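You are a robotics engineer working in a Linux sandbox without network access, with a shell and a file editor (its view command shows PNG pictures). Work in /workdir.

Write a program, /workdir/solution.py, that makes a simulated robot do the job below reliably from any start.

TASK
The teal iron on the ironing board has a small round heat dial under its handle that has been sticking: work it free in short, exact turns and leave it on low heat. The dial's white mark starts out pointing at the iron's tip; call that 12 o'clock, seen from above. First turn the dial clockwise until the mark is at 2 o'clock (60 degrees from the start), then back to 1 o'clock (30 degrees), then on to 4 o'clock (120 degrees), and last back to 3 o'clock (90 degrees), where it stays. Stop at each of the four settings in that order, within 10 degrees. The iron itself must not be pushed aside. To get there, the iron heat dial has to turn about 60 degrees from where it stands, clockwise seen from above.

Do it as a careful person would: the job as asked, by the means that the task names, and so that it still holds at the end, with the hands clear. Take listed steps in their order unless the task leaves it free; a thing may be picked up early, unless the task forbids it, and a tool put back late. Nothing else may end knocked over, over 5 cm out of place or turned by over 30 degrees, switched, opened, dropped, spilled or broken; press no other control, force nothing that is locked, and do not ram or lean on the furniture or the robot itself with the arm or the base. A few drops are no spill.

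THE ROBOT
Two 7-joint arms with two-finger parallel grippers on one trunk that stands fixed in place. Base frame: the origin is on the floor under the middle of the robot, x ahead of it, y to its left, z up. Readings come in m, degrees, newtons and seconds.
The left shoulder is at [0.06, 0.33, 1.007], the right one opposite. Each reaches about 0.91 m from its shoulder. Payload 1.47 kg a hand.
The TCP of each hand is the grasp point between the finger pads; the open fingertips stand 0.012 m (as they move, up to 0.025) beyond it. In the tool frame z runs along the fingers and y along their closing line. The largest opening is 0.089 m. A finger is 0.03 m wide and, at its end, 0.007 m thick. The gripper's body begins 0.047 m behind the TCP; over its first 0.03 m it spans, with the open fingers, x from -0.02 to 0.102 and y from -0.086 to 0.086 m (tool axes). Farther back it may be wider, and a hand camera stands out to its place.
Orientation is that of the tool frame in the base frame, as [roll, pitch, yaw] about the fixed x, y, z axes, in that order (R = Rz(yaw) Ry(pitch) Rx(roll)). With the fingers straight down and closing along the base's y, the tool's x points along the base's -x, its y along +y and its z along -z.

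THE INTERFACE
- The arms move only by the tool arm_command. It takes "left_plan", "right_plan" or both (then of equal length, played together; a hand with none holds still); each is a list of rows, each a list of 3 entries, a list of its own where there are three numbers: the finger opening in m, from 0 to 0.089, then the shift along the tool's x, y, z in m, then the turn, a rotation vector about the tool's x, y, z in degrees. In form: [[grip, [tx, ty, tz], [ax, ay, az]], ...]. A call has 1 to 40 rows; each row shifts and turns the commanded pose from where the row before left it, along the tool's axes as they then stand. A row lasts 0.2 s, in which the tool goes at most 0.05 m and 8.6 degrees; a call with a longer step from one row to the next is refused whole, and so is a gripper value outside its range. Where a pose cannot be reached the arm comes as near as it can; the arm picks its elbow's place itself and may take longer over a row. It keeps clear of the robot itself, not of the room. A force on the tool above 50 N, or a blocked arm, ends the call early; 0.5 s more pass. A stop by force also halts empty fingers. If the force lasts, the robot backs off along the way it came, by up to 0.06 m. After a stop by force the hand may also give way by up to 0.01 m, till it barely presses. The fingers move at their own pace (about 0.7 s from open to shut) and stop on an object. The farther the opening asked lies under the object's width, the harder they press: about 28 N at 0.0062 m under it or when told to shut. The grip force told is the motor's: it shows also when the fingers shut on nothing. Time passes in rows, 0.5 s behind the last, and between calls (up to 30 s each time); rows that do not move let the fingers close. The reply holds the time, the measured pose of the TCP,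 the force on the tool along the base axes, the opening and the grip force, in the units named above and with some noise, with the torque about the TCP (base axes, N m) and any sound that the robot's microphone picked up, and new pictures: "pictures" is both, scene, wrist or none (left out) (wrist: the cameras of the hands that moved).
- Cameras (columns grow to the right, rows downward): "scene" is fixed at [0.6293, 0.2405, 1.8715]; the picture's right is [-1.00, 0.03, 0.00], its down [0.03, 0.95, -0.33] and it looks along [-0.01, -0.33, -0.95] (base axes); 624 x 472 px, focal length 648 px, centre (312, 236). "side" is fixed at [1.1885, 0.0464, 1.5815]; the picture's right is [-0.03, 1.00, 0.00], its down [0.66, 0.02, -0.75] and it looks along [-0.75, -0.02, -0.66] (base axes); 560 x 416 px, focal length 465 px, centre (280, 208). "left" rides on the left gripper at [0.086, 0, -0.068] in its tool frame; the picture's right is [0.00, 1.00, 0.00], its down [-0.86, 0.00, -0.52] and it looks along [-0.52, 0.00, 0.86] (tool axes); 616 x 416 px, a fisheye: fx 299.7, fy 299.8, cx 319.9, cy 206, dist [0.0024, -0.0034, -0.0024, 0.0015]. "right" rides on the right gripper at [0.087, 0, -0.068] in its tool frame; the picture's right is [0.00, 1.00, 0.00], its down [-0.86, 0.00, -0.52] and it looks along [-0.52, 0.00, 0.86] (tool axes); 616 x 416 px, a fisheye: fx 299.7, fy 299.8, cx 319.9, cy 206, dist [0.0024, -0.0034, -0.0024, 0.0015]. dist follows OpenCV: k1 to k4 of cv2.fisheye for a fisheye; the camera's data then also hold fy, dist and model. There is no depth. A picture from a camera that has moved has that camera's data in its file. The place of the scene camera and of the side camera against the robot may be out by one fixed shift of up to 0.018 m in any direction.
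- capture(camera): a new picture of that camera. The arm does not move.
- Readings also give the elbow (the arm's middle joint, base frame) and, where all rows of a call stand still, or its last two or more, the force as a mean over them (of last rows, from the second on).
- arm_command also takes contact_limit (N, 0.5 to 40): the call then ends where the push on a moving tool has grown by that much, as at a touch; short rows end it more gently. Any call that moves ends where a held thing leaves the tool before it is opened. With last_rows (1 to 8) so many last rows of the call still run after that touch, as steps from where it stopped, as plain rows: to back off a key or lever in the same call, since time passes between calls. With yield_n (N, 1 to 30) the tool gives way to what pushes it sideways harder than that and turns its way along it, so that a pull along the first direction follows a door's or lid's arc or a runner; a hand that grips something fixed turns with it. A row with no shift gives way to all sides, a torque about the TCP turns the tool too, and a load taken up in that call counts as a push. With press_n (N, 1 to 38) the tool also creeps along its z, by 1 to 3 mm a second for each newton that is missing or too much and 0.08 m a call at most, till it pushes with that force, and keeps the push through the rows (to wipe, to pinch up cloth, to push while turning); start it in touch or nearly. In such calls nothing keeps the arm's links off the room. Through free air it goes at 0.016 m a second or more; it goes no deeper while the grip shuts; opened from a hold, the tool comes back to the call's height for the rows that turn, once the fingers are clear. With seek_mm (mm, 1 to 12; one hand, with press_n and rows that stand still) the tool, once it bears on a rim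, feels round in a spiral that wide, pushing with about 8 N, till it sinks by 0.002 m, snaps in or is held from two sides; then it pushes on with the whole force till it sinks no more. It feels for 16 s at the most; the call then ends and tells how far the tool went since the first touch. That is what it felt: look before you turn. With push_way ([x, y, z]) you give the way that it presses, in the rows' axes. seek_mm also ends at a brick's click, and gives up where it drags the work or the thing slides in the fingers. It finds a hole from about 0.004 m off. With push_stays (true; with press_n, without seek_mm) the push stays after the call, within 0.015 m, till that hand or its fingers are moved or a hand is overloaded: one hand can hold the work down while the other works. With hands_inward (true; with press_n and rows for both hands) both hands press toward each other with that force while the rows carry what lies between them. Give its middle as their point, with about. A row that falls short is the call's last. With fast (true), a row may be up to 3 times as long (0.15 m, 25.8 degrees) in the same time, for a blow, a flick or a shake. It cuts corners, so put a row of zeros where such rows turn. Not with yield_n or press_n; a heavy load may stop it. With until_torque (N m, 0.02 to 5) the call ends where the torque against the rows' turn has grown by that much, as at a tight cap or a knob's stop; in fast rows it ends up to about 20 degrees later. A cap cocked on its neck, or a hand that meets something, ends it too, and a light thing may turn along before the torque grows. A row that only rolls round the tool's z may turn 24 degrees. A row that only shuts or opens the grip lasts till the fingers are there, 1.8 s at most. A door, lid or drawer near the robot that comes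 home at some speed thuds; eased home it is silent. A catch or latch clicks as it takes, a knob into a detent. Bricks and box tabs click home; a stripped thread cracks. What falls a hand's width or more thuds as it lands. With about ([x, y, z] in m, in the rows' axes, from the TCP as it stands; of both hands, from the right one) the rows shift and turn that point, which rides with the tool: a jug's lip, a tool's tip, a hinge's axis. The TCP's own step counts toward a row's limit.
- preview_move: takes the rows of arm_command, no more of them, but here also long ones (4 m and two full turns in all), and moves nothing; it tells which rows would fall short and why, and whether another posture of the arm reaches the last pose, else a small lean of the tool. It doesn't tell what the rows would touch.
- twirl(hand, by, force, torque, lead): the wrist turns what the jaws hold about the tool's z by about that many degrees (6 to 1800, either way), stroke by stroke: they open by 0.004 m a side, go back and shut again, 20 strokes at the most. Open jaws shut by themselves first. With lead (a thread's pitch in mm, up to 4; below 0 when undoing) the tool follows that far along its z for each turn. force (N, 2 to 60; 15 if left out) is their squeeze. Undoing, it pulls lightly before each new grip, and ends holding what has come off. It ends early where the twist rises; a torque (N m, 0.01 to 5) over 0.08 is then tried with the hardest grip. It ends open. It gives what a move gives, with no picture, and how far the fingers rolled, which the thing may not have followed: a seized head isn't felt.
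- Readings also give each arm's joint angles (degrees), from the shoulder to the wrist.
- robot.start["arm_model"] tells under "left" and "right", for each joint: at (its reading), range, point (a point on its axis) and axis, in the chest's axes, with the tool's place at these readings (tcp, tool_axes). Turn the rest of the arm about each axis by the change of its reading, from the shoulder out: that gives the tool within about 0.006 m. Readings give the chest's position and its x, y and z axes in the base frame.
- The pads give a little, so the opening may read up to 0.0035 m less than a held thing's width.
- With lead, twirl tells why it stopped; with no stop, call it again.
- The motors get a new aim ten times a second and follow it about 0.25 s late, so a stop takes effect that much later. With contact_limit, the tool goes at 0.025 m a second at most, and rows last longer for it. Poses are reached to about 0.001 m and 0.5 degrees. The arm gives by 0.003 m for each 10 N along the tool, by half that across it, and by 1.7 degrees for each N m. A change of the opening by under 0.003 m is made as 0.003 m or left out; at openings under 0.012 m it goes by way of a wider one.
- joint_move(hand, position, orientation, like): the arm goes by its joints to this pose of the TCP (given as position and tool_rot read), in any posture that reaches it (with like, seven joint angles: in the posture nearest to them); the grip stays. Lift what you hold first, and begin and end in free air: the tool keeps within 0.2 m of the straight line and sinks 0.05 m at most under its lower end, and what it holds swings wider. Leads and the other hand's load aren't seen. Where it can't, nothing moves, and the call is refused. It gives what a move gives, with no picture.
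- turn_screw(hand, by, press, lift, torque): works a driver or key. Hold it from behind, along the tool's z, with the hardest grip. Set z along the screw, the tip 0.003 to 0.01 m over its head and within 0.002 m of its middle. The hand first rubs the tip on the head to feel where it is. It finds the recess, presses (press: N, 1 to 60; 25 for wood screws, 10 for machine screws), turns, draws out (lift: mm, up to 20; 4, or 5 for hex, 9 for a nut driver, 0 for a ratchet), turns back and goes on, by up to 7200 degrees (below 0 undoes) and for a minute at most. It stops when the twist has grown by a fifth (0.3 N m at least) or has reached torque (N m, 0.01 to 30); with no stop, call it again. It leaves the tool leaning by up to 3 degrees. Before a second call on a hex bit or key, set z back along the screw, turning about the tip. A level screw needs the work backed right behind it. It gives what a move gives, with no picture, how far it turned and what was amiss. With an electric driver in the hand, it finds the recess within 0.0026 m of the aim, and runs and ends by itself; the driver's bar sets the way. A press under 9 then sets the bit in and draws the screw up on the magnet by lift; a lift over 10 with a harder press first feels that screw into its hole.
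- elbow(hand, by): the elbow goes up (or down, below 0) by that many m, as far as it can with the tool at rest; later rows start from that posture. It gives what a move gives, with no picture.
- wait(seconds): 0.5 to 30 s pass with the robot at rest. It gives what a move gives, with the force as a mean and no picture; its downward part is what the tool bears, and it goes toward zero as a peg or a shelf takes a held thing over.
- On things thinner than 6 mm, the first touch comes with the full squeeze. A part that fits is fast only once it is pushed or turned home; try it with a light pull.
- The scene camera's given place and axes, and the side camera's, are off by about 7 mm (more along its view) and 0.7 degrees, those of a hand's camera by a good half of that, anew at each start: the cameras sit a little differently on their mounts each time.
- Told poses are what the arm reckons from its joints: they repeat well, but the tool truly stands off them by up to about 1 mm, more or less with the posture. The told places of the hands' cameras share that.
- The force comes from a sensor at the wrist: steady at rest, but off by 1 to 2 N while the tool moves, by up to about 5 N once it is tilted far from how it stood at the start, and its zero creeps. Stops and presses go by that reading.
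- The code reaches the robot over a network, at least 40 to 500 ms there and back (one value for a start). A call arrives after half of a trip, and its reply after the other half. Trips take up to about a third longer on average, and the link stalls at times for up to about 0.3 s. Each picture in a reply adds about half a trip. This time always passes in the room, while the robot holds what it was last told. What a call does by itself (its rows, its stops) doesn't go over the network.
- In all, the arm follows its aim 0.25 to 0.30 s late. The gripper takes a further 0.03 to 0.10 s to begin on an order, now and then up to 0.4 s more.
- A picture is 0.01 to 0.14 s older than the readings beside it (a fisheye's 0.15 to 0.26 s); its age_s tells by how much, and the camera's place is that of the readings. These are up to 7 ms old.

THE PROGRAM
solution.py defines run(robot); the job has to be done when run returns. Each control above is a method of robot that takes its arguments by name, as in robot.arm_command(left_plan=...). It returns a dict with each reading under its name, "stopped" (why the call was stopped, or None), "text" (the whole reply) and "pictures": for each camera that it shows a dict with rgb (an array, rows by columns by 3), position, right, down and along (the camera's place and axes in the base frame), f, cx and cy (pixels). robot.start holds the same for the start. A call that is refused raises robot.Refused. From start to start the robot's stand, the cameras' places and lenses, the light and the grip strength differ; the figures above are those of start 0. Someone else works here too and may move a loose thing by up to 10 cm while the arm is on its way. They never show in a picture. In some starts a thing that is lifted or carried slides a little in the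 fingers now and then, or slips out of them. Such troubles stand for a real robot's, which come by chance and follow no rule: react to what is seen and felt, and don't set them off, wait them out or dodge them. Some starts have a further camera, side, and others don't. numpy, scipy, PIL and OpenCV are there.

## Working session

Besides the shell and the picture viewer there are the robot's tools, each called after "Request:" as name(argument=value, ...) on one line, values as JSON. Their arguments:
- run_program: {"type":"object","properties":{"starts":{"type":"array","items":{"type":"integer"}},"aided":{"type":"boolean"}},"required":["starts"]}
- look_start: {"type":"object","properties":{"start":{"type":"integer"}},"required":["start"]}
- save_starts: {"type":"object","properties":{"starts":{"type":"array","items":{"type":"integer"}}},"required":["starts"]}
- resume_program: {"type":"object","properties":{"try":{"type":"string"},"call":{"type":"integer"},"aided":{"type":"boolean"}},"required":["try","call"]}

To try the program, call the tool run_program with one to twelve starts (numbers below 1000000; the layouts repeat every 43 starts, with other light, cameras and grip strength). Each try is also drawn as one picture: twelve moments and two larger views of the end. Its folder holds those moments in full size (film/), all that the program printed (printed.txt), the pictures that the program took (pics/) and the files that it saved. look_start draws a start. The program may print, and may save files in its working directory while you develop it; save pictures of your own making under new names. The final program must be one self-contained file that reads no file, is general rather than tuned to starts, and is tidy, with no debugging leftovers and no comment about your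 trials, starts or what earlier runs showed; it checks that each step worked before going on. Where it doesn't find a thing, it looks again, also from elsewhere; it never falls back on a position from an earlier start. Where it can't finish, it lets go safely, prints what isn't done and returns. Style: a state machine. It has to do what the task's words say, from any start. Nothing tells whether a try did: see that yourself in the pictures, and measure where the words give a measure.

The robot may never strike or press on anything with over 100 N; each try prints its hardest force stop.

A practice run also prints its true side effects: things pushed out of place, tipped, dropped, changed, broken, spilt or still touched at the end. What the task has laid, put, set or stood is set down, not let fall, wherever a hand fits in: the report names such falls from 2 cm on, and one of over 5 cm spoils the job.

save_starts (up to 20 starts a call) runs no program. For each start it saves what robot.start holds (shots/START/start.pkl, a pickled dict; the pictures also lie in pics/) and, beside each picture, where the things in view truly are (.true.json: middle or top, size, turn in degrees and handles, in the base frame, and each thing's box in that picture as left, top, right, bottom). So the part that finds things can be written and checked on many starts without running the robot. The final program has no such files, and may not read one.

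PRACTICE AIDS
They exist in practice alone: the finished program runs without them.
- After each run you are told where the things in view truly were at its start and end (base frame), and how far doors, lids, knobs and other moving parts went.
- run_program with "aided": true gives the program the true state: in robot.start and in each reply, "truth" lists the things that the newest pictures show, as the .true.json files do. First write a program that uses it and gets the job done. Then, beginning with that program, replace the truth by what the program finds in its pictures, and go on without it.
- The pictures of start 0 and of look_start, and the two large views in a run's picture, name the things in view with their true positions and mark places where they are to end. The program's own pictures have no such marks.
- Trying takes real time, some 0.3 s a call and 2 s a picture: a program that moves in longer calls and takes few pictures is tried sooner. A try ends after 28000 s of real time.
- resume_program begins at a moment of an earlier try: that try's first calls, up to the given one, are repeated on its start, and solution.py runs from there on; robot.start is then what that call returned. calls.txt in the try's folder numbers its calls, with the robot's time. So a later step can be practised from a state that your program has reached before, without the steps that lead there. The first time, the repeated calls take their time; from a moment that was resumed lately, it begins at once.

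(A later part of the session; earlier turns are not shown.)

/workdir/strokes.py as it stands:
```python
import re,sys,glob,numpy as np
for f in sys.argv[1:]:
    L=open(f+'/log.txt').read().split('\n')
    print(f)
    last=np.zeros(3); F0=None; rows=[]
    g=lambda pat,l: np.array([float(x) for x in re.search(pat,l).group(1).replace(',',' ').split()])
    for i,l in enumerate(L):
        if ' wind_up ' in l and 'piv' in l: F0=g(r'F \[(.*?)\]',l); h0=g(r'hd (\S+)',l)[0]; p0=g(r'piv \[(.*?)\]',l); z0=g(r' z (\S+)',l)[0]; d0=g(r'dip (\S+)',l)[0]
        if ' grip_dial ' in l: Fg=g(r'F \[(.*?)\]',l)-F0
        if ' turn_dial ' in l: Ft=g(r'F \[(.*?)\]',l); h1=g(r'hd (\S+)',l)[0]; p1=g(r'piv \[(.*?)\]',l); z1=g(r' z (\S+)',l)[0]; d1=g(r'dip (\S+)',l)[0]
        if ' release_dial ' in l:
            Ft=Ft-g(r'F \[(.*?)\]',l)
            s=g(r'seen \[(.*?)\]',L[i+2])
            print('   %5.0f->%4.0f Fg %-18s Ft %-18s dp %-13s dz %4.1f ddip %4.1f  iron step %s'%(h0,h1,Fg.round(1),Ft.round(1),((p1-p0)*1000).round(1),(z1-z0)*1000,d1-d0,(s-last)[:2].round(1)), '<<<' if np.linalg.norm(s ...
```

Request:
run_program(starts=[121,111,114,102,108,105,117,119,101,122,124,113], aided=true)

```text
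start 121: the program ran to its end; ended at 158 s after 76 calls; force stops 0; side effects: none; picture: runs/015_start121/film.png
truly, at the start (base frame, m): iron heat dial middle [0.758, 0.112, 0.939], turned to 0.0 degrees (shut 0.0, open 270.0); iron middle [0.748, 0.101, 0.936], turned 45.0 degrees; linen cloth middle [0.297, 0.553, 0.88], its own corners [[0.321, 0.316, 0.88], [0.524, 0.515, 0.88], [0.273, 0.778, 0.88], [0.071, 0.579, 0.88]], 100% lying open
truly, at the end (base frame, m): iron heat dial middle [0.757, 0.111, 0.939], turned to 90.2 degrees (shut 0.0, open 270.0); iron middle [0.747, 0.101, 0.936], turned 45.0 degrees; ironing board middle [0.354, 0.495, 0.439], turned 135.0 degrees; linen cloth middle [0.297, 0.553, 0.88], its own corners [[0.321, 0.316, 0.88], [0.524, 0.515, 0.88], [0.273, 0.778, 0.88], [0.071, 0.579, 0.88]], 100% lying open
truly, parts that move: iron heat dial turns from 0 (shut) to 270 (open) degrees: 0 at the start, 0 to 119.5 on the way, 90.2 at the end
Stopped on 60 degrees: the mark reads 59.7.
Stopped on 30 degrees: the mark reads 28.5.
Stopped on 120 degrees: the mark reads 119.2.
Stopped on 90 degrees: the mark reads 89.8.
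Done: the mark reads 92.1 degrees, and the iron is in its place.
true pauses [0.0, 14.9, 45.0, 59.4, 28.4, 45.0, 74.6, 104.4, 119.5, 90.2] | felt -0.4 | steps [0.4 0.1 0.2 0.1 0.6 0.4 0.  0.4 0.1 0.4] | min support 0.85 1.0

start 111: the program ran to its end; ended at 155 s after 76 calls; force stops 0; side effects: none; picture: runs/015_start111/film.png
truly, at the start (base frame, m): iron heat dial middle [0.758, 0.112, 0.939], turned to 0.0 degrees (shut 0.0, open 270.0); iron middle [0.748, 0.101, 0.936], turned 45.0 degrees
truly, at the end (base frame, m): iron heat dial middle [0.758, 0.111, 0.939], turned to 89.4 degrees (shut 0.0, open 270.0); iron middle [0.747, 0.101, 0.936], turned 45.0 degrees; ironing board middle [0.354, 0.495, 0.439], turned 135.0 degrees; linen cloth middle [0.297, 0.553, 0.88], its own corners [[0.321, 0.316, 0.88], [0.524, 0.515, 0.88], [0.273, 0.778, 0.88], [0.071, 0.579, 0.88]], 100% lying open
truly, parts that move: iron heat dial turns from 0 (shut) to 270 (open) degrees: 0 at the start, 0 to 119.1 on the way, 89.4 at the end
Stopped on 60 degrees: the mark reads 60.0.
Stopped on 30 degrees: the mark reads 29.1.
Stopped on 120 degrees: the mark reads 119.9.
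Stopped on 90 degrees: the mark reads 89.9.
Done: the mark reads 90.7 degrees, and the iron is in its place.
true pauses [0.0, 15.3, 44.7, 59.3, 28.9, 45.0, 74.2, 103.6, 119.1, 89.4] | felt -0.2 | steps [0.4 0.2 0.2 0.1 0.2 0.  0.3 0.2 0.1 0.3] | min support 0.83 1.0

start 114: the program ran to its end; ended at 168 s after 76 calls; force stops 0; side effects: none; picture: runs/015_start114/film.png
truly, at the start (base frame, m): iron heat dial middle [0.758, 0.112, 0.939], turned to 0.0 degrees (shut 0.0, open 270.0); iron middle [0.748, 0.101, 0.936], turned 45.0 degrees
truly, at the end (base frame, m): iron heat dial middle [0.758, 0.111, 0.939], turned to 90.5 degrees (shut 0.0, open 270.0); iron middle [0.747, 0.101, 0.936], turned 45.0 degrees; ironing board middle [0.354, 0.495, 0.439], turned 135.0 degrees; linen cloth middle [0.297, 0.553, 0.88], its own corners [[0.321, 0.316, 0.88], [0.524, 0.515, 0.88], [0.273, 0.778, 0.88], [0.071, 0.579, 0.88]], 100% lying open
truly, parts that move: iron heat dial turns from 0 (shut) to 270 (open) degrees: 0 at the start, 0 to 120 on the way, 90.5 at the end
Stopped on 60 degrees: the mark reads 59.7.
Stopped on 30 degrees: the mark reads 29.2.
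Stopped on 120 degrees: the mark reads 119.7.
Stopped on 90 degrees: the mark reads 90.2.
Done: the mark reads 91.8 degrees, and the iron is in its place.
true pauses [0.0, 14.8, 44.8, 59.5, 29.4, 45.3, 74.6, 103.6, 119.8, 90.5] | felt -0.7 | steps [0.2 0.3 0.3 0.2 0.5 0.4 0.1 0.5 0.1 0.1] | min support 0.9 1.0

start 102: the program ran to its end; ended at 195 s after 81 calls; force stops 0; side effects: none; picture: runs/015_start102/film.png
truly, at the start (base frame, m): iron heat dial middle [0.758, 0.112, 0.939], turned to 0.0 degrees (shut 0.0, open 270.0); iron middle [0.748, 0.101, 0.936], turned 45.0 degrees
truly, at the end (base frame, m): iron heat dial middle [0.75, 0.108, 0.94], turned to 90.4 degrees (shut 0.0, open 270.0); iron middle [0.739, 0.098, 0.936], turned 41.0 degrees; ironing board middle [0.354, 0.495, 0.439], turned 135.0 degrees; linen cloth middle [0.297, 0.553, 0.88], its own corners [[0.321, 0.316, 0.88], [0.524, 0.515, 0.88], [0.273, 0.778, 0.88], [0.071, 0.579, 0.88]], 100% lying open
truly, parts that move: iron heat dial turns from 0 (shut) to 270 (open) degrees: 0 at the start, 0 to 115.2 on the way, 90.4 at the end
Stopped on 60 degrees: the mark reads 61.3.
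Stopped on 30 degrees: the mark reads 28.8.
Stopped on 120 degrees: the mark reads 119.6.
Stopped on 90 degrees: the mark reads 94.7.
Done: the mark reads 91.3 degrees, and the iron is in its place.
true pauses [0.0, 15.4, 43.4, 57.5, 26.1, 42.3, 71.2, 100.2, 115.2, 90.4, 90.4] | felt 0.1 | steps [0.5 0.8 3.6 2.6 0.8 2.2 0.1 0.2 0.3 0.6 0.2] | min support 0.85 1.0

start 108: the program ran to its end; ended at 145 s after 76 calls; force stops 0; side effects: none; picture: runs/015_start108/film.png
truly, at the start (base frame, m): iron heat dial middle [0.758, 0.112, 0.939], turned to 0.0 degrees (shut 0.0, open 270.0); iron middle [0.748, 0.101, 0.936], turned 45.0 degrees
truly, at the end (base frame, m): iron heat dial middle [0.758, 0.111, 0.939], turned to 89.8 degrees (shut 0.0, open 270.0); iron middle [0.747, 0.1, 0.936], turned 45.0 degrees; ironing board middle [0.354, 0.495, 0.439], turned 135.0 degrees; linen cloth middle [0.297, 0.553, 0.88], its own corners [[0.321, 0.316, 0.88], [0.524, 0.515, 0.88], [0.273, 0.778, 0.88], [0.071, 0.579, 0.88]], 100% lying open
truly, parts that move: iron heat dial turns from 0 (shut) to 270 (open) degrees: 0 at the start, 0 to 118.8 on the way, 89.8 at the end
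Stopped on 60 degrees: the mark reads 59.6.
Stopped on 30 degrees: the mark reads 28.8.
Stopped on 120 degrees: the mark reads 119.0.
Stopped on 90 degrees: the mark reads 89.9.
Done: the mark reads 90.8 degrees, and the iron is in its place.
true pauses [0.0, 15.3, 44.2, 58.9, 28.5, 45.2, 75.0, 103.7, 118.7, 89.8] | felt -0.2 | steps [0.5 0.3 0.2 0.4 0.4 0.7 0.  0.1 0.2 0.4] | min support 0.85 1.0

start 105: the program ran to its end; ended at 160 s after 76 calls; force stops 0; side effects: none; picture: runs/015_start105/film.png
truly, at the start (base frame, m): iron heat dial middle [0.758, 0.112, 0.939], turned to 0.0 degrees (shut 0.0, open 270.0); iron middle [0.748, 0.101, 0.936], turned 45.0 degrees
truly, at the end (base frame, m): iron heat dial middle [0.758, 0.111, 0.939], turned to 89.4 degrees (shut 0.0, open 270.0); iron middle [0.747, 0.1, 0.936], turned 45.0 degrees; ironing board middle [0.354, 0.495, 0.439], turned 135.0 degrees; linen cloth middle [0.297, 0.553, 0.88], its own corners [[0.321, 0.316, 0.88], [0.524, 0.515, 0.88], [0.273, 0.778, 0.88], [0.071, 0.579, 0.88]], 100% lying open
truly, parts that move: iron heat dial turns from 0 (shut) to 270 (open) degrees: 0 at the start, 0 to 118.5 on the way, 89.4 at the end
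Stopped on 60 degrees: the mark reads 59.8.
Stopped on 30 degrees: the mark reads 28.9.
Stopped on 120 degrees: the mark reads 119.5.
Stopped on 90 degrees: the mark reads 89.8.
Done: the mark reads 89.4 degrees, and the iron is in its place.
true pauses [0.0, 14.8, 45.2, 59.4, 28.7, 45.2, 74.9, 104.5, 118.5, 89.4] | felt 0.3 | steps [0.3 0.1 0.3 0.2 0.1 0.2 0.4 0.1 0.4 0.5] | min support 0.87 1.0

start 117: the program ran to its end; ended at 167 s after 76 calls; force stops 0; side effects: none; picture: runs/015_start117/film.png
truly, at the start (base frame, m): iron heat dial middle [0.758, 0.112, 0.939], turned to 0.0 degrees (shut 0.0, open 270.0); iron middle [0.748, 0.101, 0.936], turned 45.0 degrees
truly, at the end (base frame, m): iron heat dial middle [0.759, 0.112, 0.939], turned to 90.6 degrees (shut 0.0, open 270.0); iron middle [0.748, 0.101, 0.936], turned 45.0 degrees; ironing board middle [0.354, 0.495, 0.439], turned 135.0 degrees; linen cloth middle [0.297, 0.553, 0.88], its own corners [[0.321, 0.316, 0.88], [0.524, 0.515, 0.88], [0.273, 0.778, 0.88], [0.071, 0.579, 0.88]], 100% lying open
truly, parts that move: iron heat dial turns from 0 (shut) to 270 (open) degrees: 0 at the start, 0 to 119.7 on the way, 90.6 at the end
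Stopped on 60 degrees: the mark reads 58.8.
Stopped on 30 degrees: the mark reads 28.8.
Stopped on 120 degrees: the mark reads 119.2.
Stopped on 90 degrees: the mark reads 89.8.
Done: the mark reads 91.9 degrees, and the iron is in its place.
true pauses [0.0, 15.8, 45.9, 58.9, 29.3, 45.1, 74.8, 104.9, 119.7, 90.6] | felt -0.6 | steps [0.2 0.3 0.1 0.3 0.3 0.1 0.3 0.1 0.1 0.4] | min support 0.77 1.0

start 119: the program ran to its end; ended at 146 s after 76 calls; force stops 0; side effects: none; picture: runs/015_start119/film.png
truly, at the start (base frame, m): iron heat dial middle [0.758, 0.112, 0.939], turned to 0.0 degrees (shut 0.0, open 270.0); iron middle [0.748, 0.101, 0.936], turned 45.0 degrees
truly, at the end (base frame, m): iron heat dial middle [0.758, 0.111, 0.939], turned to 89.7 degrees (shut 0.0, open 270.0); iron middle [0.747, 0.101, 0.936], turned 45.0 degrees; ironing board middle [0.354, 0.495, 0.439], turned 135.0 degrees; linen cloth middle [0.297, 0.553, 0.88], its own corners [[0.321, 0.316, 0.88], [0.524, 0.515, 0.88], [0.273, 0.778, 0.88], [0.071, 0.579, 0.88]], 100% lying open
truly, parts that move: iron heat dial turns from 0 (shut) to 270 (open) degrees: 0 at the start, 0 to 119 on the way, 89.7 at the end
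Stopped on 60 degrees: the mark reads 60.0.
Stopped on 30 degrees: the mark reads 28.8.
Stopped on 120 degrees: the mark reads 119.4.
Stopped on 90 degrees: the mark reads 89.9.
Done: the mark reads 91.6 degrees, and the iron is in its place.
true pauses [0.0, 15.1, 45.3, 59.4, 28.5, 44.9, 74.3, 104.1, 118.9, 89.7] | felt -0.5 | steps [0.5 0.2 0.2 0.1 0.3 0.1 0.2 0.5 0.4 0.3] | min support 0.77 1.0

start 101: the program ran to its end; ended at 149 s after 76 calls; force stops 0; side effects: none; picture: runs/015_start101/film.png
truly, at the start (base frame, m): iron heat dial middle [0.829, 0.041, 0.939], turned to 0.0 degrees (shut 0.0, open 270.0); iron middle [0.818, 0.03, 0.936], turned 45.0 degrees
truly, at the end (base frame, m): iron heat dial middle [0.829, 0.041, 0.939], turned to 90.2 degrees (shut 0.0, open 270.0); iron middle [0.818, 0.03, 0.936], turned 45.0 degrees; ironing board middle [0.425, 0.424, 0.439], turned 135.0 degrees; linen cloth middle [0.367, 0.482, 0.88], its own corners [[0.392, 0.245, 0.88], [0.594, 0.444, 0.88], [0.344, 0.707, 0.88], [0.142, 0.509, 0.88]], 100% lying open
truly, parts that move: iron heat dial turns from 0 (shut) to 270 (open) degrees: 0 at the start, 0 to 117 on the way, 90.2 at the end
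Stopped on 60 degrees: the mark reads 59.4.
Stopped on 30 degrees: the mark reads 28.7.
Stopped on 120 degrees: the mark reads 119.6.
Stopped on 90 degrees: the mark reads 92.0.
Done: the mark reads 92.1 degrees, and the iron is in its place.
true pauses [0.0, 15.2, 44.3, 58.2, 28.5, 44.1, 75.0, 103.5, 117.0, 90.2] | felt 1.1 | steps [0.1 0.6 0.1 0.3 0.6 0.5 0.3 0.3 0.3 0.6] | min support 0.92 1.0

start 122: the program ran to its end; ended at 155 s after 76 calls; force stops 0; side effects: none; picture: runs/015_start122/film.png
truly, at the start (base frame, m): iron heat dial middle [0.793, 0.076, 0.939], turned to 0.0 degrees (shut 0.0, open 270.0); iron middle [0.783, 0.066, 0.936], turned 45.0 degrees
truly, at the end (base frame, m): iron heat dial middle [0.793, 0.076, 0.939], turned to 90.3 degrees (shut 0.0, open 270.0); iron middle [0.783, 0.065, 0.936], turned 45.0 degrees; ironing board middle [0.389, 0.459, 0.439], turned 135.0 degrees; linen cloth middle [0.332, 0.517, 0.88], its own corners [[0.357, 0.281, 0.88], [0.559, 0.48, 0.88], [0.308, 0.743, 0.88], [0.106, 0.544, 0.88]], 100% lying open
truly, parts that move: iron heat dial turns from 0 (shut) to 270 (open) degrees: 0 at the start, 0 to 118.7 on the way, 90.3 at the end
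Stopped on 60 degrees: the mark reads 59.5.
Stopped on 30 degrees: the mark reads 28.8.
Stopped on 120 degrees: the mark reads 118.6.
Stopped on 90 degrees: the mark reads 90.1.
Done: the mark reads 91.8 degrees, and the iron is in its place.
true pauses [0.0, 14.8, 44.6, 58.5, 28.2, 44.6, 73.7, 104.1, 118.7, 90.3] | felt -0.8 | steps [0.1 0.2 0.6 0.7 0.3 0.2 0.3 0.2 0.3 0.4] | min support 0.77 1.0

start 124: the program ran to its end; ended at 175 s after 76 calls; force stops 0; side effects: none; picture: runs/015_start124/film.png
truly, at the start (base frame, m): iron heat dial middle [0.793, 0.076, 0.939], turned to 0.0 degrees (shut 0.0, open 270.0); iron middle [0.783, 0.066, 0.936], turned 45.0 degrees
truly, at the end (base frame, m): iron heat dial middle [0.793, 0.076, 0.939], turned to 89.4 degrees (shut 0.0, open 270.0); iron middle [0.783, 0.065, 0.936], turned 45.0 degrees; ironing board middle [0.389, 0.459, 0.439], turned 135.0 degrees; linen cloth middle [0.332, 0.517, 0.88], its own corners [[0.357, 0.281, 0.88], [0.559, 0.48, 0.88], [0.308, 0.743, 0.88], [0.106, 0.544, 0.88]], 100% lying open
truly, parts that move: iron heat dial turns from 0 (shut) to 270 (open) degrees: 0 at the start, 0 to 118.6 on the way, 89.4 at the end
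Stopped on 60 degrees: the mark reads 59.8.
Stopped on 30 degrees: the mark reads 29.3.
Stopped on 120 degrees: the mark reads 119.5.
Stopped on 90 degrees: the mark reads 90.1.
Done: the mark reads 91.1 degrees, and the iron is in its place.
true pauses [0.0, 14.8, 45.3, 59.2, 29.2, 44.8, 74.7, 104.0, 118.5, 89.4] | felt 0.4 | steps [0.2 0.4 0.4 0.3 0.  0.1 0.3 0.1 0.3 0.2] | min support 0.88 1.0

start 113: the program ran to its end; ended at 161 s after 76 calls; force stops 0; side effects: none; picture: runs/015_start113/film.png
truly, at the start (base frame, m): iron heat dial middle [0.829, 0.041, 0.939], turned to 0.0 degrees (shut 0.0, open 270.0); iron middle [0.818, 0.03, 0.936], turned 45.0 degrees
truly, at the end (base frame, m): iron heat dial middle [0.829, 0.041, 0.939], turned to 89.4 degrees (shut 0.0, open 270.0); iron middle [0.818, 0.03, 0.936], turned 45.0 degrees; ironing board middle [0.425, 0.424, 0.439], turned 135.0 degrees; linen cloth middle [0.367, 0.482, 0.88], its own corners [[0.392, 0.245, 0.88], [0.594, 0.444, 0.88], [0.344, 0.707, 0.88], [0.142, 0.509, 0.88]], 100% lying open
truly, parts that move: iron heat dial turns from 0 (shut) to 270 (open) degrees: 0 at the start, 0 to 118.8 on the way, 89.4 at the end
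Stopped on 60 degrees: the mark reads 59.8.
Stopped on 30 degrees: the mark reads 29.4.
Stopped on 120 degrees: the mark reads 119.7.
Stopped on 90 degrees: the mark reads 89.8.
Done: the mark reads 90.8 degrees, and the iron is in its place.
true pauses [0.0, 15.1, 44.9, 59.1, 29.3, 45.0, 74.7, 103.9, 118.7, 89.4] | felt 0.0 | steps [0.2 0.3 0.2 0.5 0.  0.1 0.3 0.2 0.1 0.2] | min support 0.83 1.0
```

```bash
cd /workdir && sed -n 20,95p runs/015_start102/log.txt | cut -c1-215; python strokes.py runs/015_start102 runs/015_start101
```

```text
 17 approach     piv [0.7298 0.14  ] z 0.9547 hd -48.6 dip 2.1 roll -0.2 F [ 3.7 -3.5 -3. ] M [0.41, 0.38, -0.51] 0.0501 0.0 [  -2   29    5  110  124   60 -149] 
 18 approach     TRUTH 0.0 [0.758, 0.112, 0.939] [0.748, 0.101, 0.936] 45.0 0 est (array([0.7566, 0.1093, 0.9445]), 225.4) h 0.010400000000000001
      seen [ 0.3 -0.5 -0.4] sup (3, 0.87)
 19 enter        piv [0.7573 0.1084] z 0.9547 hd -48.5 dip 2.1 roll -0.2 F [ 3.7 -3.4 -2.9] M [0.42, 0.39, -0.48] 0.0501 0.0 [   1   34    6  102  126   55 -148] 
 20 feel_height  piv [0.7572 0.1085] z 0.9524 hd -48.6 dip 2.1 roll -0.3 F [ 4.4 -3.5 -2.8] M [0.42, 0.35, -0.5] 0.0501 0.1 [   1   34    6  102  126   56 -149] stopped in row 7 (left hand): the force 
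 21 feel_height  piv [0.7561 0.1088] z 0.9545 hd -48.5 dip 1.8 roll 0.2 F [ 3.7 -3.8 -3. ] M [0.42, 0.38, -0.54] 0.0501 0.1 [   1   34    6  103  126   56 -148] 
 22 read_dial    TRUTH 0.0 [0.758, 0.112, 0.939] [0.748, 0.101, 0.936] 45.0 0 est (array([0.7569, 0.1088, 0.9441]), 225.4) h 0.010497278458506808
      seen [0.4 0.2 0. ] sup (3, 0.98)
 23 wind_up      piv [0.757  0.1091] z 0.9544 hd -43.6 dip 1.8 roll 0.2 F [ 3.6 -3.7 -2.9] M [0.37, 0.4, -0.54] 0.0501 0.1 [   2   32    7  105  134   53 -153] 
 24 grip_dial    piv [0.7569 0.1095] z 0.9542 hd -43.1 dip 1.8 roll 0.2 F [ 4.3 -3.9 -3.1] M [0.4, 0.53, -0.55] 0.0409 27.1 [   2   32    7  105  134   52 -154] 
 25 turn_dial    piv [0.757  0.1098] z 0.9539 hd -58.5 dip 2.2 roll 0.2 F [ 3.1 -1.3 -4.8] M [0.6, 0.3, -0.48] 0.0409 27.4 [  -1   38    5   96  112   63 -140] 
 26 release_dial piv [0.7575 0.1093] z 0.9547 hd -58.5 dip 1.8 roll -0.1 F [ 4.1 -3.1 -3.1] M [0.54, 0.33, -0.44] 0.0501 0.1 [  -1   38    5   96  113   63 -140] 
 27 read_dial    TRUTH 15.4 [0.757, 0.111, 0.939] [0.747, 0.101, 0.936] 45.0 0 est (array([0.7574, 0.109 , 0.9441]), 225.2) h 0.010497278458506808
      seen [-0.8 -0.2  0. ] sup (3, 0.96)
 28 wind_up      piv [0.7565 0.1093] z 0.9543 hd -36.6 dip 1.8 roll 0.0 F [ 3.5 -4.5 -2.7] M [0.31, 0.44, -0.63] 0.0501 0.1 [   4   30    7  107  145   49 -160] 
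 29 grip_dial    piv [0.7563 0.1093] z 0.954 hd -36.7 dip 2.3 roll 0.2 F [ 3.7 -4.1 -2.2] M [0.35, 0.46, -0.61] 0.0409 27.2 [   4   30    7  107  145   49 -160] 
 30 turn_dial    piv [0.7563 0.109 ] z 0.9535 hd -64.9 dip 2.2 roll 0.2 F [ 0.3 -2.4 -2.2] M [0.68, 0.27, -0.34] 0.0409 27.1 [  -2   42    4   91  105   68 -135] 
 31 release_dial piv [0.7562 0.1089] z 0.9545 hd -64.9 dip 2.2 roll 0.2 F [ 3.8 -2.9 -2.8] M [0.53, 0.25, -0.42] 0.0501 0.0 [  -2   42    4   91  105   68 -135] 
 32 read_dial    TRUTH 43.4 [0.754, 0.11, 0.94] [0.743, 0.099, 0.936] 43.0 0 est (array([0.7566, 0.1089, 0.9441]), 225.2) h 0.010497278458506808
      seen [-3.3 -1.4  0. ] sup (3, 0.9)
 33 wind_up      piv [0.7532 0.1074] z 0.9542 hd -43.7 dip 1.9 roll 0.2 F [ 4.1 -4.  -2.6] M [0.43, 0.45, -0.58] 0.0501 0.0 [   2   32    7  106  134   53 -153] 
 34 grip_dial    piv [0.7532 0.1075] z 0.9542 hd -43.7 dip 1.9 roll 0.2 F [ 4.2 -3.8 -2.7] M [0.44, 0.46, -0.56] 0.0409 27.7 [   2   32    7  106  134   53 -153] 
 35 turn_dial    piv [0.753  0.1075] z 0.954 hd -57.9 dip 2.2 roll 0.2 F [ 2.3 -2.8 -2.2] M [0.57, 0.35, -0.49] 0.0409 27.6 [  -1   37    5   98  113   62 -141] 
 36 release_dial piv [0.7532 0.1078] z 0.9551 hd -57.9 dip 2.2 roll 0.2 F [ 4.2 -3.2 -3.4] M [0.52, 0.34, -0.45] 0.0501 0.1 [  -1   37    5   98  113   62 -141] 
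 37 read_dial    TRUTH 57.5 [0.752, 0.109, 0.94] [0.741, 0.099, 0.936] 42.0 0 est (array([0.7533, 0.1075, 0.9441]), 225.2) h 0.010497278458506808
      seen [-2.4 -0.9  0. ] sup (3, 1.0)
 39 wind_up      piv [0.7511 0.107 ] z 0.9543 hd -66.3 dip 2.0 roll 0.0 F [ 4.  -2.5 -2.4] M [0.57, 0.24, -0.37] 0.0501 0.0 [  -2   42    4   91  104   69 -135] 
 40 grip_dial    piv [0.751  0.1068] z 0.9545 hd -66.4 dip 2.0 roll 0.0 F [ 4.2 -2.5 -2.7] M [0.59, 0.24, -0.36] 0.04 27.2 [  -2   42    4   91  104   69 -135] 
 41 turn_dial    piv [0.7513 0.1062] z 0.9551 hd -35.2 dip 1.8 roll 0.0 F [ 5.5 -4.8  0.1] M [0.3, 0.48, -0.63] 0.04 27.8 [   5   29    8  109  148   49 -163] 
 42 release_dial piv [0.751 0.107] z 0.9543 hd -35.1 dip 2.3 roll 0.1 F [ 3.5 -3.9 -2.4] M [0.3, 0.44, -0.56] 0.0496 0.1 [   5   29    8  108  148   48 -162] 
 43 read_dial    TRUTH 26.1 [0.752, 0.109, 0.94] [0.741, 0.099, 0.936] 42.0 0 est (array([0.7509, 0.1066, 0.9441]), 225.2) h 0.010497278458506808
      seen [ 0.7 -0.3  0. ] sup (3, 0.98)
 45 wind_up      piv [0.7517 0.1068] z 0.9545 hd -42.4 dip 2.0 roll 0.1 F [ 3.9 -3.6 -3. ] M [0.41, 0.44, -0.5] 0.0496 0.0 [   2   31    8  106  136   52 -155] 
 46 grip_dial    piv [0.7516 0.106 ] z 0.9545 hd -42.7 dip 2.0 roll 0.1 F [ 4.3 -3.7 -3.3] M [0.45, 0.48, -0.53] 0.04 26.9 [   2   31    7  106  135   52 -155] 
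 47 turn_dial    piv [0.751  0.1062] z 0.9543 hd -59.1 dip 2.4 roll 0.0 F [ 1.7 -2.9 -2.4] M [0.52, 0.23, -0.36] 0.04 27.6 [  -1   37    5   97  112   63 -140] 
 48 release_dial piv [0.7512 0.1062] z 0.955 hd -59.0 dip 2.1 roll 0.2 F [ 4.  -3.2 -2.8] M [0.53, 0.31, -0.48] 0.0496 0.0 [  -1   37    5   97  112   63 -140] 
 49 read_dial    TRUTH 42.3 [0.75, 0.108, 0.94] [0.739, 0.098, 0.936] 41.0 0 est (array([0.7516, 0.1062, 0.9441]), 225.2) h 0.010497278458506808
      seen [-2.2 -0.3  0. ] sup (3, 1.0)
 50 wind_up      piv [0.7493 0.1054] z 0.9548 hd -36.7 dip 2.2 roll 0.2 F [ 3.5 -4.1 -2.7] M [0.31, 0.43, -0.57] 0.0496 0.1 [   4   29    8  109  146   49 -161] 
 51 grip_dial    piv [0.7496 0.106 ] z 0.9548 hd -36.6 dip 2.2 roll 0.2 F [ 3.8 -4.5 -3. ] M [0.34, 0.46, -0.59] 0.04 27.4 [   4   29    8  109  146   49 -161] 
 52 turn_dial    piv [0.7492 0.1065] z 0.9543 hd -65.3 dip 2.2 roll 0.1 F [ 4.4 -3.2 -2.6] M [0.63, 0.28, -0.41] 0.04 27.0 [  -2   41    4   93  105   68 -136] 
 53 release_dial piv [0.7492 0.1065] z 0.9543 hd -65.3 dip 2.1 roll 0.1 F [ 4.3 -2.6 -2.7] M [0.6, 0.27, -0.38] 0.0496 0.0 [  -2   41    4   93  105   68 -136] 
 54 read_dial    TRUTH 71.2 [0.75, 0.108, 0.94] [0.739, 0.098, 0.936] 41.0 0 est (array([0.7494, 0.106 , 0.9441]), 225.2) h 0.010497278458506808
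      seen [-0.  -0.1  0. ] sup (3, 0.96)
 55 wind_up      piv [0.7494 0.1059] z 0.9547 hd -36.4 dip 1.7 roll 0.0 F [ 3.5 -4.3 -2.8] M [0.31, 0.42, -0.6] 0.0496 0.1 [   4   30    8  109  146   50 -162] 
 56 grip_dial    piv [0.7494 0.1059] z 0.9547 hd -36.4 dip 1.7 roll 0.0 F [ 3.5 -4.2 -2.8] M [0.32, 0.44, -0.59] 0.0403 27.7 [   4   30    8  109  146   50 -162] 
 57 turn_dial    piv [0.749  0.1064] z 0.9541 hd -65.6 dip 2.4 roll -0.0 F [ 4.  -2.7 -3.1] M [0.57, 0.25, -0.37] 0.0403 27.4 [  -4   41    6   92  104   67 -136] 
 58 release_dial piv [0.749  0.1064] z 0.9542 hd -65.5 dip 2.4 roll -0.0 F [ 3.9 -2.5 -3.2] M [0.54, 0.25, -0.35] 0.0501 0.1 [  -4   41    6   92  104   67 -136] 
 59 read_dial    TRUTH 100.2 [0.75, 0.108, 0.94] [0.739, 0.098, 0.936] 41.0 0 est (array([0.7494, 0.1059, 0.9441]), 225.2) h 0.010497278458506808
      seen [-0.2  0.   0. ] sup (3, 0.96)
 60 wind_up      piv [0.7492 0.1057] z 0.9545 hd -43.2 dip 2.0 roll 0.0 F [ 3.9 -3.7 -2.5] M [0.41, 0.44, -0.52] 0.0501 0.1 [   0   31   10  106  134   52 -155] 
 61 grip_dial    piv [0.7493 0.1059] z 0.9545 hd -43.3 dip 2.0 roll -0.1 F [ 3.9 -3.8 -2.6] M [0.42, 0.43, -0.54] 0.0403 27.5 [   0   31   10  106  134   52 -155] 
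 62 turn_dial    piv [0.7492 0.1061] z 0.9542 hd -58.4 dip 2.4 roll -0.1 F [ 4.  -3.1 -2.9] M [0.52, 0.29, -0.38] 0.0403 27.7 [  -3   37    8   98  112   61 -141] 
 63 release_dial piv [0.7492 0.1061] z 0.9542 hd -58.5 dip 2.4 roll -0.1 F [ 3.8 -2.8 -2.9] M [0.48, 0.3, -0.4] 0.0501 0.1 [  -3   37    8   98  112   61 -141] 
 64 read_dial    TRUTH 115.2 [0.75, 0.108, 0.94] [0.739, 0.098, 0.936] 41.0 0 est (array([0.7492, 0.1059, 0.9441]), 225.2) h 0.010497278458506808
      seen [ 0.3 -0.2  0. ] sup (3, 1.0)
 66 wind_up      piv [0.7494 0.1059] z 0.9546 hd -65.4 dip 2.0 roll 0.0 F [ 4.1 -2.4 -2.7] M [0.57, 0.24, -0.34] 0.0501 0.1 [  -4   41    6   92  104   67 -136] 
 67 grip_dial    piv [0.7496 0.1058] z 0.9549 hd -65.6 dip 2.0 roll 0.1 F [ 4.3 -2.3 -2.8] M [0.6, 0.24, -0.34] 0.04 27.7 [  -4   41    6   92  104   67 -136] 
 68 turn_dial    piv [0.7501 0.1057] z 0.9556 hd -36.0 dip 1.9 roll 0.1 F [ 5.7 -4.8  0.1] M [0.29, 0.46, -0.54] 0.04 27.4 [   2   30   10  108  146   48 -163] 
 69 release_dial piv [0.749  0.1059] z 0.9546 hd -36.1 dip 1.9 roll 0.1 F [ 3.6 -4.1 -2.8] M [0.31, 0.43, -0.59] 0.0504 0.1 [   2   30   10  109  146   49 -163] 
 70 read_dial    TRUTH 90.4 [0.75, 0.108, 0.94] [0.739, 0.098, 0.936] 41.0 0 est (array([0.7494, 0.1057, 0.9441]), 225.2) h 0.010497278458506808
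      seen [ 0.5 -0.2  0. ] sup (3, 0.9)
 71 wind_up      piv [0.7501 0.1057] z 0.955 hd -53.3 dip 2.1 roll 0.1 F [ 4.1 -3.2 -2.8] M [0.49, 0.37, -0.45] 0.0504 0.0 [  -2   35    8  102  119   58 -145] 
 72 grip_dial    piv [0.7499 0.1056] z 0.9549 hd -53.3 dip 2.1 roll 0.1 F [ 3.9 -3.2 -2.6] M [0.48, 0.36, -0.49] 0.0403 26.6 [  -2   35    8  102  119   58 -146] 
 73 turn_dial    piv [0.7501 0.1054] z 0.9551 hd -48.8 dip 1.9 roll 0.1 F [ 6.8 -3.8 -3.3] M [0.43, 0.44, -0.52] 0.0403 27.3 [  -1   33    9  104  126   55 -150] 
 74 release_dial piv [0.7495 0.1054] z 0.9545 hd -48.8 dip 2.2 roll -0.1 F [ 3.8 -3.4 -2.8] M [0.43, 0.38, -0.5] 0.0496 0.1 [  -1   33    9  104  126   55 -150] 
 75 read_dial    TRUTH 90.4 [0.75, 0.108, 0.94] [0.739, 0.098, 0.936] 41.0 0 est (array([0.7499, 0.1054, 0.9441]), 225.2) h 0.010497278458506808
      seen [-0.1  0.1  0. ] sup (3, 1.0)
 77 withdraw     piv [0.7495 0.1054] z 0.9546 hd -48.8 dip 2.2 roll -0.1 F [ 3.9 -3.4 -2.9] M [0.44, 0.39, -0.5] 0.0496 0.0 [  -1   33    9  104  126   55 -150] 
 78 withdraw     piv [0.7495 0.1054] z 0.9546 hd -48.8 dip 2.2 roll -0.1 F [ 3.8 -3.6 -2.9] M [0.44, 0.37, -0.52] 0.0496 0.1 [  -1   33    9  104  126   55 -150] 
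 79 withdraw     piv [0.6998 0.1625] z 0.955 hd -48.8 dip 2.2 roll -0.1 F [ 4.3 -3.5 -2.8] M [0.5, 0.43, -0.5] 0.0496 0.1 [  -6   25    7  117  122   62 -150] 
 80 withdraw     piv [0.5817 0.2736] z 1.0196 hd -44.6 dip 29.9 roll -0.2 F [ 1.4 -3.  -3.6] M [0.0, 0.3, -0.35] 0.0496 0.0 [ -10  -10    2  136   82   44 -112] 
 81 sight_dial   TRUTH 90.4 [0.75, 0.108, 0.94] [0.739, 0.098, 0.936] 41.0 0 est (array([0.7498, 0.1056, 0.9441]), 225.2) h 0.010497278458506808
      seen [-7.1  6.1  3. ] sup (3, 0.94)
runs/015_start102
     -44-> -58 Fg [ 0.7 -0.2 -0.2]   Ft [-1.   1.8 -1.7]   dp [0.  0.7]     dz -0.5 ddip  0.4  iron step [-0.8 -0.2] 
     -37-> -65 Fg [0.2 0.4 0.5]      Ft [-3.5  0.5  0.6]   dp [-0.2 -0.3]   dz -0.8 ddip  0.4  iron step [-3.3 -1.4] <<<
     -44-> -58 Fg [ 0.1  0.2 -0.1]   Ft [-1.9  0.4  1.2]   dp [-0.2  0.1]   dz -0.2 ddip  0.3  iron step [-2.4 -0.9] <<<
     -66-> -35 Fg [ 0.2  0.  -0.3]   Ft [ 2.  -0.9  2.5]   dp [ 0.2 -0.8]   dz  0.8 ddip -0.2  iron step [ 0.7 -0.3] 
     -42-> -59 Fg [ 0.4 -0.1 -0.3]   Ft [-2.3  0.3  0.4]   dp [-0.7 -0.6]   dz -0.2 ddip  0.4  iron step [-2.2 -0.3] <<<
     -37-> -65 Fg [ 0.3 -0.4 -0.3]   Ft [ 0.1 -0.6  0.1]   dp [-0.1  1.1]   dz -0.5 ddip  0.0  iron step [-0.  -0.1] 
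     -36-> -66 Fg [0.  0.1 0. ]      Ft [ 0.1 -0.2  0.1]   dp [-0.4  0.5]   dz -0.6 ddip  0.7  iron step [-0.2  0. ] 
     -43-> -58 Fg [ 0.  -0.1 -0.1]   Ft [ 0.2 -0.3  0. ]   dp [0.  0.4]     dz -0.3 ddip  0.4  iron step [ 0.3 -0.2] 
     -65-> -36 Fg [ 0.2  0.1 -0.1]   Ft [ 2.1 -0.7  2.9]   dp [ 0.7 -0.2]   dz  1.0 ddip -0.1  iron step [ 0.5 -0.2] 
     -53-> -49 Fg [-0.2  0.   0.2]   Ft [ 3.  -0.4 -0.5]   dp [ 0.  -0.3]   dz  0.1 ddip -0.2  iron step [-0.1  0.1] 
runs/015_start101
     -42-> -57 Fg [ 0.2 -0.1  0. ]   Ft [ 0.5  2.  -2.4]   dp [-0.3  0.3]   dz -0.2 ddip  0.1  iron step [-0.5 -0.3] 
     -35-> -64 Fg [ 0.4  0.3 -0.1]   Ft [ 0.1 -0.6  0. ]   dp [-0.2  0.1]   dz -0.2 ddip  0.3  iron step [0.1 0. ] 
     -42-> -57 Fg [ 0.4  0.2 -0.1]   Ft [-0.3 -0.8  0.3]   dp [-0.3 -0.6]   dz  0.1 ddip  0.4  iron step [ 0.3 -0.1] 
     -64-> -34 Fg [ 0.2  0.2 -0.3]   Ft [-0.2 -1.1  3.3]   dp [-0.1  1.1]   dz  0.0 ddip -0.4  iron step [0.4 0.5] 
     -39-> -56 Fg [ 0.2  0.4 -0.1]   Ft [ 0.  -0.5 -0.3]   dp [-0.6 -0.9]   dz  0.0 ddip  0.2  iron step [-0.3 -0.4] 
     -34-> -64 Fg [ 0.  -2.3 -0.7]   Ft [ 0.4 -1.7 -1.7]   dp [0.6 0.4]     dz  0.0 ddip  0.3  iron step [-0.2  0.3] 
     -35-> -64 Fg [0.1 0.3 0. ]      Ft [ 0.1 -0.7  0. ]   dp [-0.3  0.1]   dz -0.1 ddip  0.0  iron step [-0.1 -0.3] 
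     -42-> -56 Fg [-0.2  0.1  0.1]   Ft [ 0.2 -0.2  0.4]   dp [-0.1 -0.1]   dz  0.0 ddip  0.1  iron step [ 0.2 -0.2] 
     -64-> -34 Fg [ 0.1 -0.1  0. ]   Ft [-0.1 -2.7 -1.1]   dp [0.3 0.1]     dz  0.2 ddip  0.2  iron step [0.4 0.3] 
```

```bash
cd /workdir && for d in runs/015_start*; do echo "$d grip $(grep -m1 grip_dial $d/log.txt | sed 's/.*\] 0.0[0-9]* \([0-9.]*\) \[.*/\1/') z $(grep -m1 grip_dial $d/log.txt | sed 's/.* z \([0-9.]*\) .*/\1/') touch $(grep -m1 feel_height $d/log.txt | sed 's/.* z \([0-9.]*\) .*/\1/')"; python strokes.py $d | tail -n +2 | sed 's/.*Ft \[\([^]]*\)\].*/\1/' | awk '{printf "%5s ", $1}'; echo; done; python strokes.py runs/012_start102 runs/011_start102
```

```text
runs/015_start101 grip 24.5 z 0.9533 touch 0.9512
  0.5   0.1  -0.3  -0.2    0.   0.4   0.1   0.2  -0.1 
runs/015_start102 grip 27.1 z 0.9542 touch 0.9524
  -1.  -3.5  -1.9    2.  -2.3   0.1   0.1   0.2   2.1    3. 
runs/015_start105 grip 16.4 z 0.9537 touch 0.9515
  0.4   0.3   0.2    3.   0.8   0.3   0.5   0.3   0.1 
runs/015_start108 grip 21.3 z 0.9536 touch 0.9519
  0.3  -0.1   0.3   0.2   0.4   3.5   3.2    0.  -0.1 
runs/015_start111 grip 21.6 z 0.9534 touch 0.9516
   0.  -0.1   0.3   3.3   0.8   0.1   0.1   0.1   0.2 
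runs/015_start113 grip 19.7 z 0.9543 touch 0.9517
  0.3    0.   0.1  -0.1   2.9   0.4   0.8  -0.1   3.4 
runs/015_start114 grip 19.5 z 0.9536 touch 0.9518
   0.    3.  -0.1   0.2   0.1   0.3   0.3   0.3   0.3 
runs/015_start117 grip 21.9 z 0.954 touch 0.9519
  0.4   0.1   0.2    0.    0.   0.2   0.2  -0.1   0.2 
runs/015_start119 grip 16.7 z 0.9537 touch 0.9517
  0.6   0.1   0.4   0.1   0.1   0.1   2.6   0.3  -0.1 
runs/015_start121 grip 16.9 z 0.9546 touch 0.9525
  0.1   0.6  -0.1   2.5   0.1   0.7   0.6    0.   0.2 
runs/015_start122 grip 22.2 z 0.9546 touch 0.9522
  0.1    0.  -0.1   2.8   2.8   0.4   0.2    0.   0.1 
runs/015_start124 grip 16.6 z 0.9548 touch 0.9525
  2.8   0.5  -0.1  -0.2    0.   0.9   0.2  -0.2   0.3 
runs/012_start102
     -44-> -58 Fg [0.1 0.1 0.2]      Ft [ 0.9 -0.9  0. ]   dp [-0.3  0.4]   dz -0.6 ddip -0.3  iron step [-0.1  0.1] 
     -36-> -66 Fg [ 0.  -0.1  0.2]   Ft [-1.4  2.5 -1.6]   dp [0.2 0.8]     dz -0.6 ddip  0.7  iron step [-0.8 -0. ] 
     -44-> -58 Fg [ 0.3  0.4 -0.1]   Ft [ 0.4 -0.9  0.3]   dp [-0.1  0.3]   dz -0.1 ddip  0.4  iron step [ 0.3 -0.3] 
     -65-> -36 Fg [-0.1  0.1 -0.1]   Ft [ 2.2 -2.3  2.1]   dp [ 0.2 -0.6]   dz  0.9 ddip -0.2  iron step [ 0.6 -0.4] 
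     -43-> -59 Fg [ 0.  -2.5 -0.3]   Ft [ 0.6 -2.4 -0.9]   dp [0.2 0.8]     dz -0.6 ddip  0.3  iron step [-1.2 -0.2] <<<
     -37-> -65 Fg [ 0.3 -1.9 -0.3]   Ft [ 2.3 -1.2 -3.4]   dp [0.2 1.6]     dz -0.5 ddip  0.4  iron step [-0.3  0.1] 
     -36-> -66 Fg [-0.1  0.5 -0.4]   Ft [ 0.9  2.4 -2.2]   dp [0.1 0.5]     dz -1.1 ddip  0.2  iron step [-0.1 -0.1] 
     -43-> -58 Fg [-0.1  0.3  0.2]   Ft [ 0.3 -0.9  0.2]   dp [0.  0.2]     dz -0.4 ddip  0.0  iron step [0.3 0.1] 
     -65-> -36 Fg [0.2 0.1 0.4]      Ft [ 1.2 -1.   3.1]   dp [-0.4 -0.8]   dz  0.7 ddip -0.2  iron step [ 0.4 -0.8] 
runs/011_start102
     -43-> -58 Fg [-0.1  0.  -0.3]   Ft [ 0.3 -0.8  0.2]   dp [-0.3  0.1]   dz -0.4 ddip -0.2  iron step [-0.2 -0. ] 
     -36-> -66 Fg [ 0.   0.  -0.2]   Ft [-0.3  0.3 -2.8]   dp [-0.1  0.5]   dz -0.8 ddip  0.5  iron step [-0.2  0.3] 
     -44-> -58 Fg [-0.2 -0.1 -0.3]   Ft [ 0.9 -0.6 -0.2]   dp [-0.2  0.7]   dz -0.4 ddip -0.3  iron step [-0.4 -0.3] 
     -66-> -36 Fg [-0.1  0.5 -0.2]   Ft [0.1 1.5 3.6]      dp [ 0.3 -0.2]   dz  0.5 ddip -0.2  iron step [ 0.5 -0.4] 
     -43-> -59 Fg [ 0.  -0.2  0. ]   Ft [ 0.4  2.  -2.2]   dp [0.2 0.2]     dz -0.6 ddip -0.1  iron step [-0.4 -0.3] 
     -36-> -66 Fg [ 0.1 -0.1  0.2]   Ft [-0.1 -0.4 -0.4]   dp [-0.7  0.7]   dz -0.9 ddip  0.1  iron step [-1.2 -0.3] <<<
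     -36-> -66 Fg [0.1 2.4 0. ]      Ft [-0.2  3.8 -0.6]   dp [-0.9 -0.9]   dz -0.3 ddip  0.1  iron step [-0.9 -0.5] <<<
     -42-> -59 Fg [-0.2  2.6  1. ]   Ft [-0.1  2.4  2. ]   dp [-1.  -1.8]   dz -0.2 ddip  0.4  iron step [-1.  -0.5] <<<
     -50-> -53 Fg [0.  2.5 0.9]      Ft [0.2 2.9 1.5]      dp [-0.9 -2.1]   dz -0.2 ddip  0.2  iron step [-0.7 -0.8] <<<
     -65-> -37 Fg [ 0.8  2.5 -1.1]   Ft [2.1 3.1 0.4]      dp [-1.1 -2. ]   dz  1.0 ddip -0.4  iron step [ 0.7 -1.2] <<<
```

```bash
cd /workdir && ls runs/015_start102 runs/015_start102/pics | head -60; sed -n 20,45p runs/015_start102/calls.txt
```

```text
runs/015_start102:
calls.txt
film
film.png
log.txt
pics
printed.txt
solution.py
views.pkl

runs/015_start102/pics:
000_left.json
000_left.png
000_right.json
000_right.png
000_scene.json
000_scene.png
000_side.json
000_side.png
001_scene.json
001_scene.png
002_right.json
002_right.png
003_left.json
003_left.png
004_side.json
004_side.png
007_left.json
007_left.png
011_left.json
011_left.png
013_left.json
013_left.png
014_left.json
014_left.png
018_left.json
018_left.png
021_left.json
021_left.png
023_left.json
023_left.png
028_left.json
028_left.png
035_left.json
035_left.png
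042_left.json
042_left.png
049_left.json
049_left.png
057_left.json
057_left.png
065_left.json
065_left.png
072_left.json
072_left.png
079_left.json
079_left.png
085_left.json
085_left.png
092_left.json
20 39.1 s arm_command
21 40.7 s arm_command
22 41.1 s capture
23 43.4 s arm_command
24 45.7 s arm_command
25 50.1 s arm_command
26 52.7 s arm_command
27 53.1 s capture
28 56.7 s arm_command
29 59.5 s arm_command
30 64.8 s arm_command
31 67.4 s arm_command
32 67.8 s capture
33 71.4 s arm_command
34 73.7 s arm_command
35 78.0 s arm_command
36 80.5 s arm_command
37 81.0 s capture
38 84.2 s wait
39 86.5 s arm_command
40 88.3 s arm_command
41 94.0 s arm_command
42 95.8 s arm_command
43 96.3 s capture
44 99.5 s wait
45 101.7 s arm_command
```

```bash
cd /workdir && cat > solution.py <<'EOF'
import numpy as np
from scipy.spatial.transform import Rotation
def run(robot):
    np.set_printoptions(suppress=True,linewidth=200,precision=4)
    def show(tag,r):
        R=Rotation.from_euler('xyz',r['left_tool_rot'],degrees=True).as_matrix()
        p=np.array(r['left_position']); piv=p+0.014*R[:,2]
        c=robot.capture(camera='left'); tr={t['name']:t for t in c['truth']}
        print(tag,'piv',piv,'hd %.1f'%np.degrees(np.arctan2(R[1,2],R[0,2])),'F',(np.array(r['left_ft_force'])@R).round(1),'M',r['left_moment'],r['left_finger_gap'],r['left_grip_force'],tr['iron heat dial']['now'],tr['iron heat dial']['centre'],tr['iron']['centre'],tr['iron']['yaw'],tr['iron'].get('tilt'))
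    r=robot.start; show('start',r)
    R=Rotation.from_euler('xyz',r['left_tool_rot'],degrees=True).as_matrix()
    ax=(R.T@np.array([0,0,-1.0]))*1.4
    for k in range(5):
        r=robot.arm_command(left_plan=[[0.034,[0,0,0],ax.round(2).tolist()]]*4+[[0.034,[0,0,0],[0,0,0]]]*2,about=[0,0,0.014])
        show('turn',r)
    for g in (0.044,0.047,0.05,0.056):
        r=robot.arm_command(left_plan=[[g,[0,0,0],[0,0,0]]]*3); show('open',r)
EOF
```

```text
(no output)
```

Request:
resume_program(try="015_start102", call=29, aided=true)

```text
start 102: the program ran to its end; ended at 86 s after 19 calls; force stops 0; side effects: iron is still touched; picture: runs/016_start102/film.png
truly, at the start (base frame, m): iron heat dial middle [0.758, 0.112, 0.939], turned to 0.0 degrees (shut 0.0, open 270.0); iron middle [0.748, 0.101, 0.936], turned 45.0 degrees
truly, at the end (base frame, m): iron heat dial middle [0.757, 0.111, 0.94], turned to 41.0 degrees (shut 0.0, open 270.0); iron middle [0.747, 0.101, 0.936], turned 43.0 degrees
truly, parts that move: iron heat dial turns from 0 (shut) to 270 (open) degrees: 0 at the start, 0 to 41 on the way, 41 at the end
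start piv [0.7565 0.1091 0.9533] hd -36.7 F [ 3.7 -4.1 -2.2] M [0.35, 0.46, -0.61] 0.0409 27.5 15.1 [0.757, 0.111, 0.939] [0.747, 0.101, 0.936] 45.0 0
turn piv [0.7563 0.1092 0.9535] hd -42.0 F [ 0.8 -3.5 -2.4] M [0.49, 0.46, -0.49] 0.0409 27.2 20.4 [0.757, 0.111, 0.939] [0.747, 0.101, 0.936] 45.0 0
turn piv [0.7561 0.1093 0.9533] hd -47.5 F [-0.8 -2.8 -1.6] M [0.46, 0.52, -0.53] 0.0409 26.8 25.7 [0.757, 0.111, 0.939] [0.747, 0.101, 0.936] 44.0 0
turn piv [0.7559 0.1087 0.9533] hd -53.2 F [-0.5 -1.7 -2.2] M [0.54, 0.52, -0.49] 0.0409 26.4 30.9 [0.757, 0.111, 0.939] [0.746, 0.1, 0.936] 44.0 0
turn piv [0.7563 0.1101 0.953 ] hd -58.8 F [-0.3 -1.9 -2.4] M [0.62, 0.5, -0.42] 0.0409 27.0 36.1 [0.757, 0.112, 0.939] [0.747, 0.101, 0.936] 43.0 0
turn piv [0.7559 0.1096 0.9534] hd -64.4 F [-0.8 -2.1 -2.8] M [0.72, 0.28, -0.41] 0.0409 27.2 40.9 [0.757, 0.111, 0.94] [0.747, 0.101, 0.936] 43.0 0
open piv [0.756  0.1093 0.9519] hd -64.4 F [ 6.1 -2.  -3.4] M [0.6, 0.24, -0.41] 0.044 0.1 41.0 [0.757, 0.111, 0.94] [0.747, 0.101, 0.936] 43.0 0
open piv [0.7559 0.1092 0.9518] hd -64.4 F [ 4.9 -2.5 -3. ] M [0.55, 0.24, -0.43] 0.0468 0.1 41.0 [0.757, 0.111, 0.94] [0.747, 0.101, 0.936] 43.0 0
open piv [0.756  0.1093 0.9518] hd -64.4 F [ 4.3 -2.9 -3.4] M [0.56, 0.25, -0.43] 0.0501 0.0 41.0 [0.757, 0.111, 0.94] [0.747, 0.101, 0.936] 43.0 0
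open piv [0.756  0.1092 0.9518] hd -64.4 F [ 4.2 -2.7 -3. ] M [0.56, 0.26, -0.4] 0.056 0.1 41.0 [0.757, 0.111, 0.94] [0.747, 0.101, 0.936] 43.0 0
```

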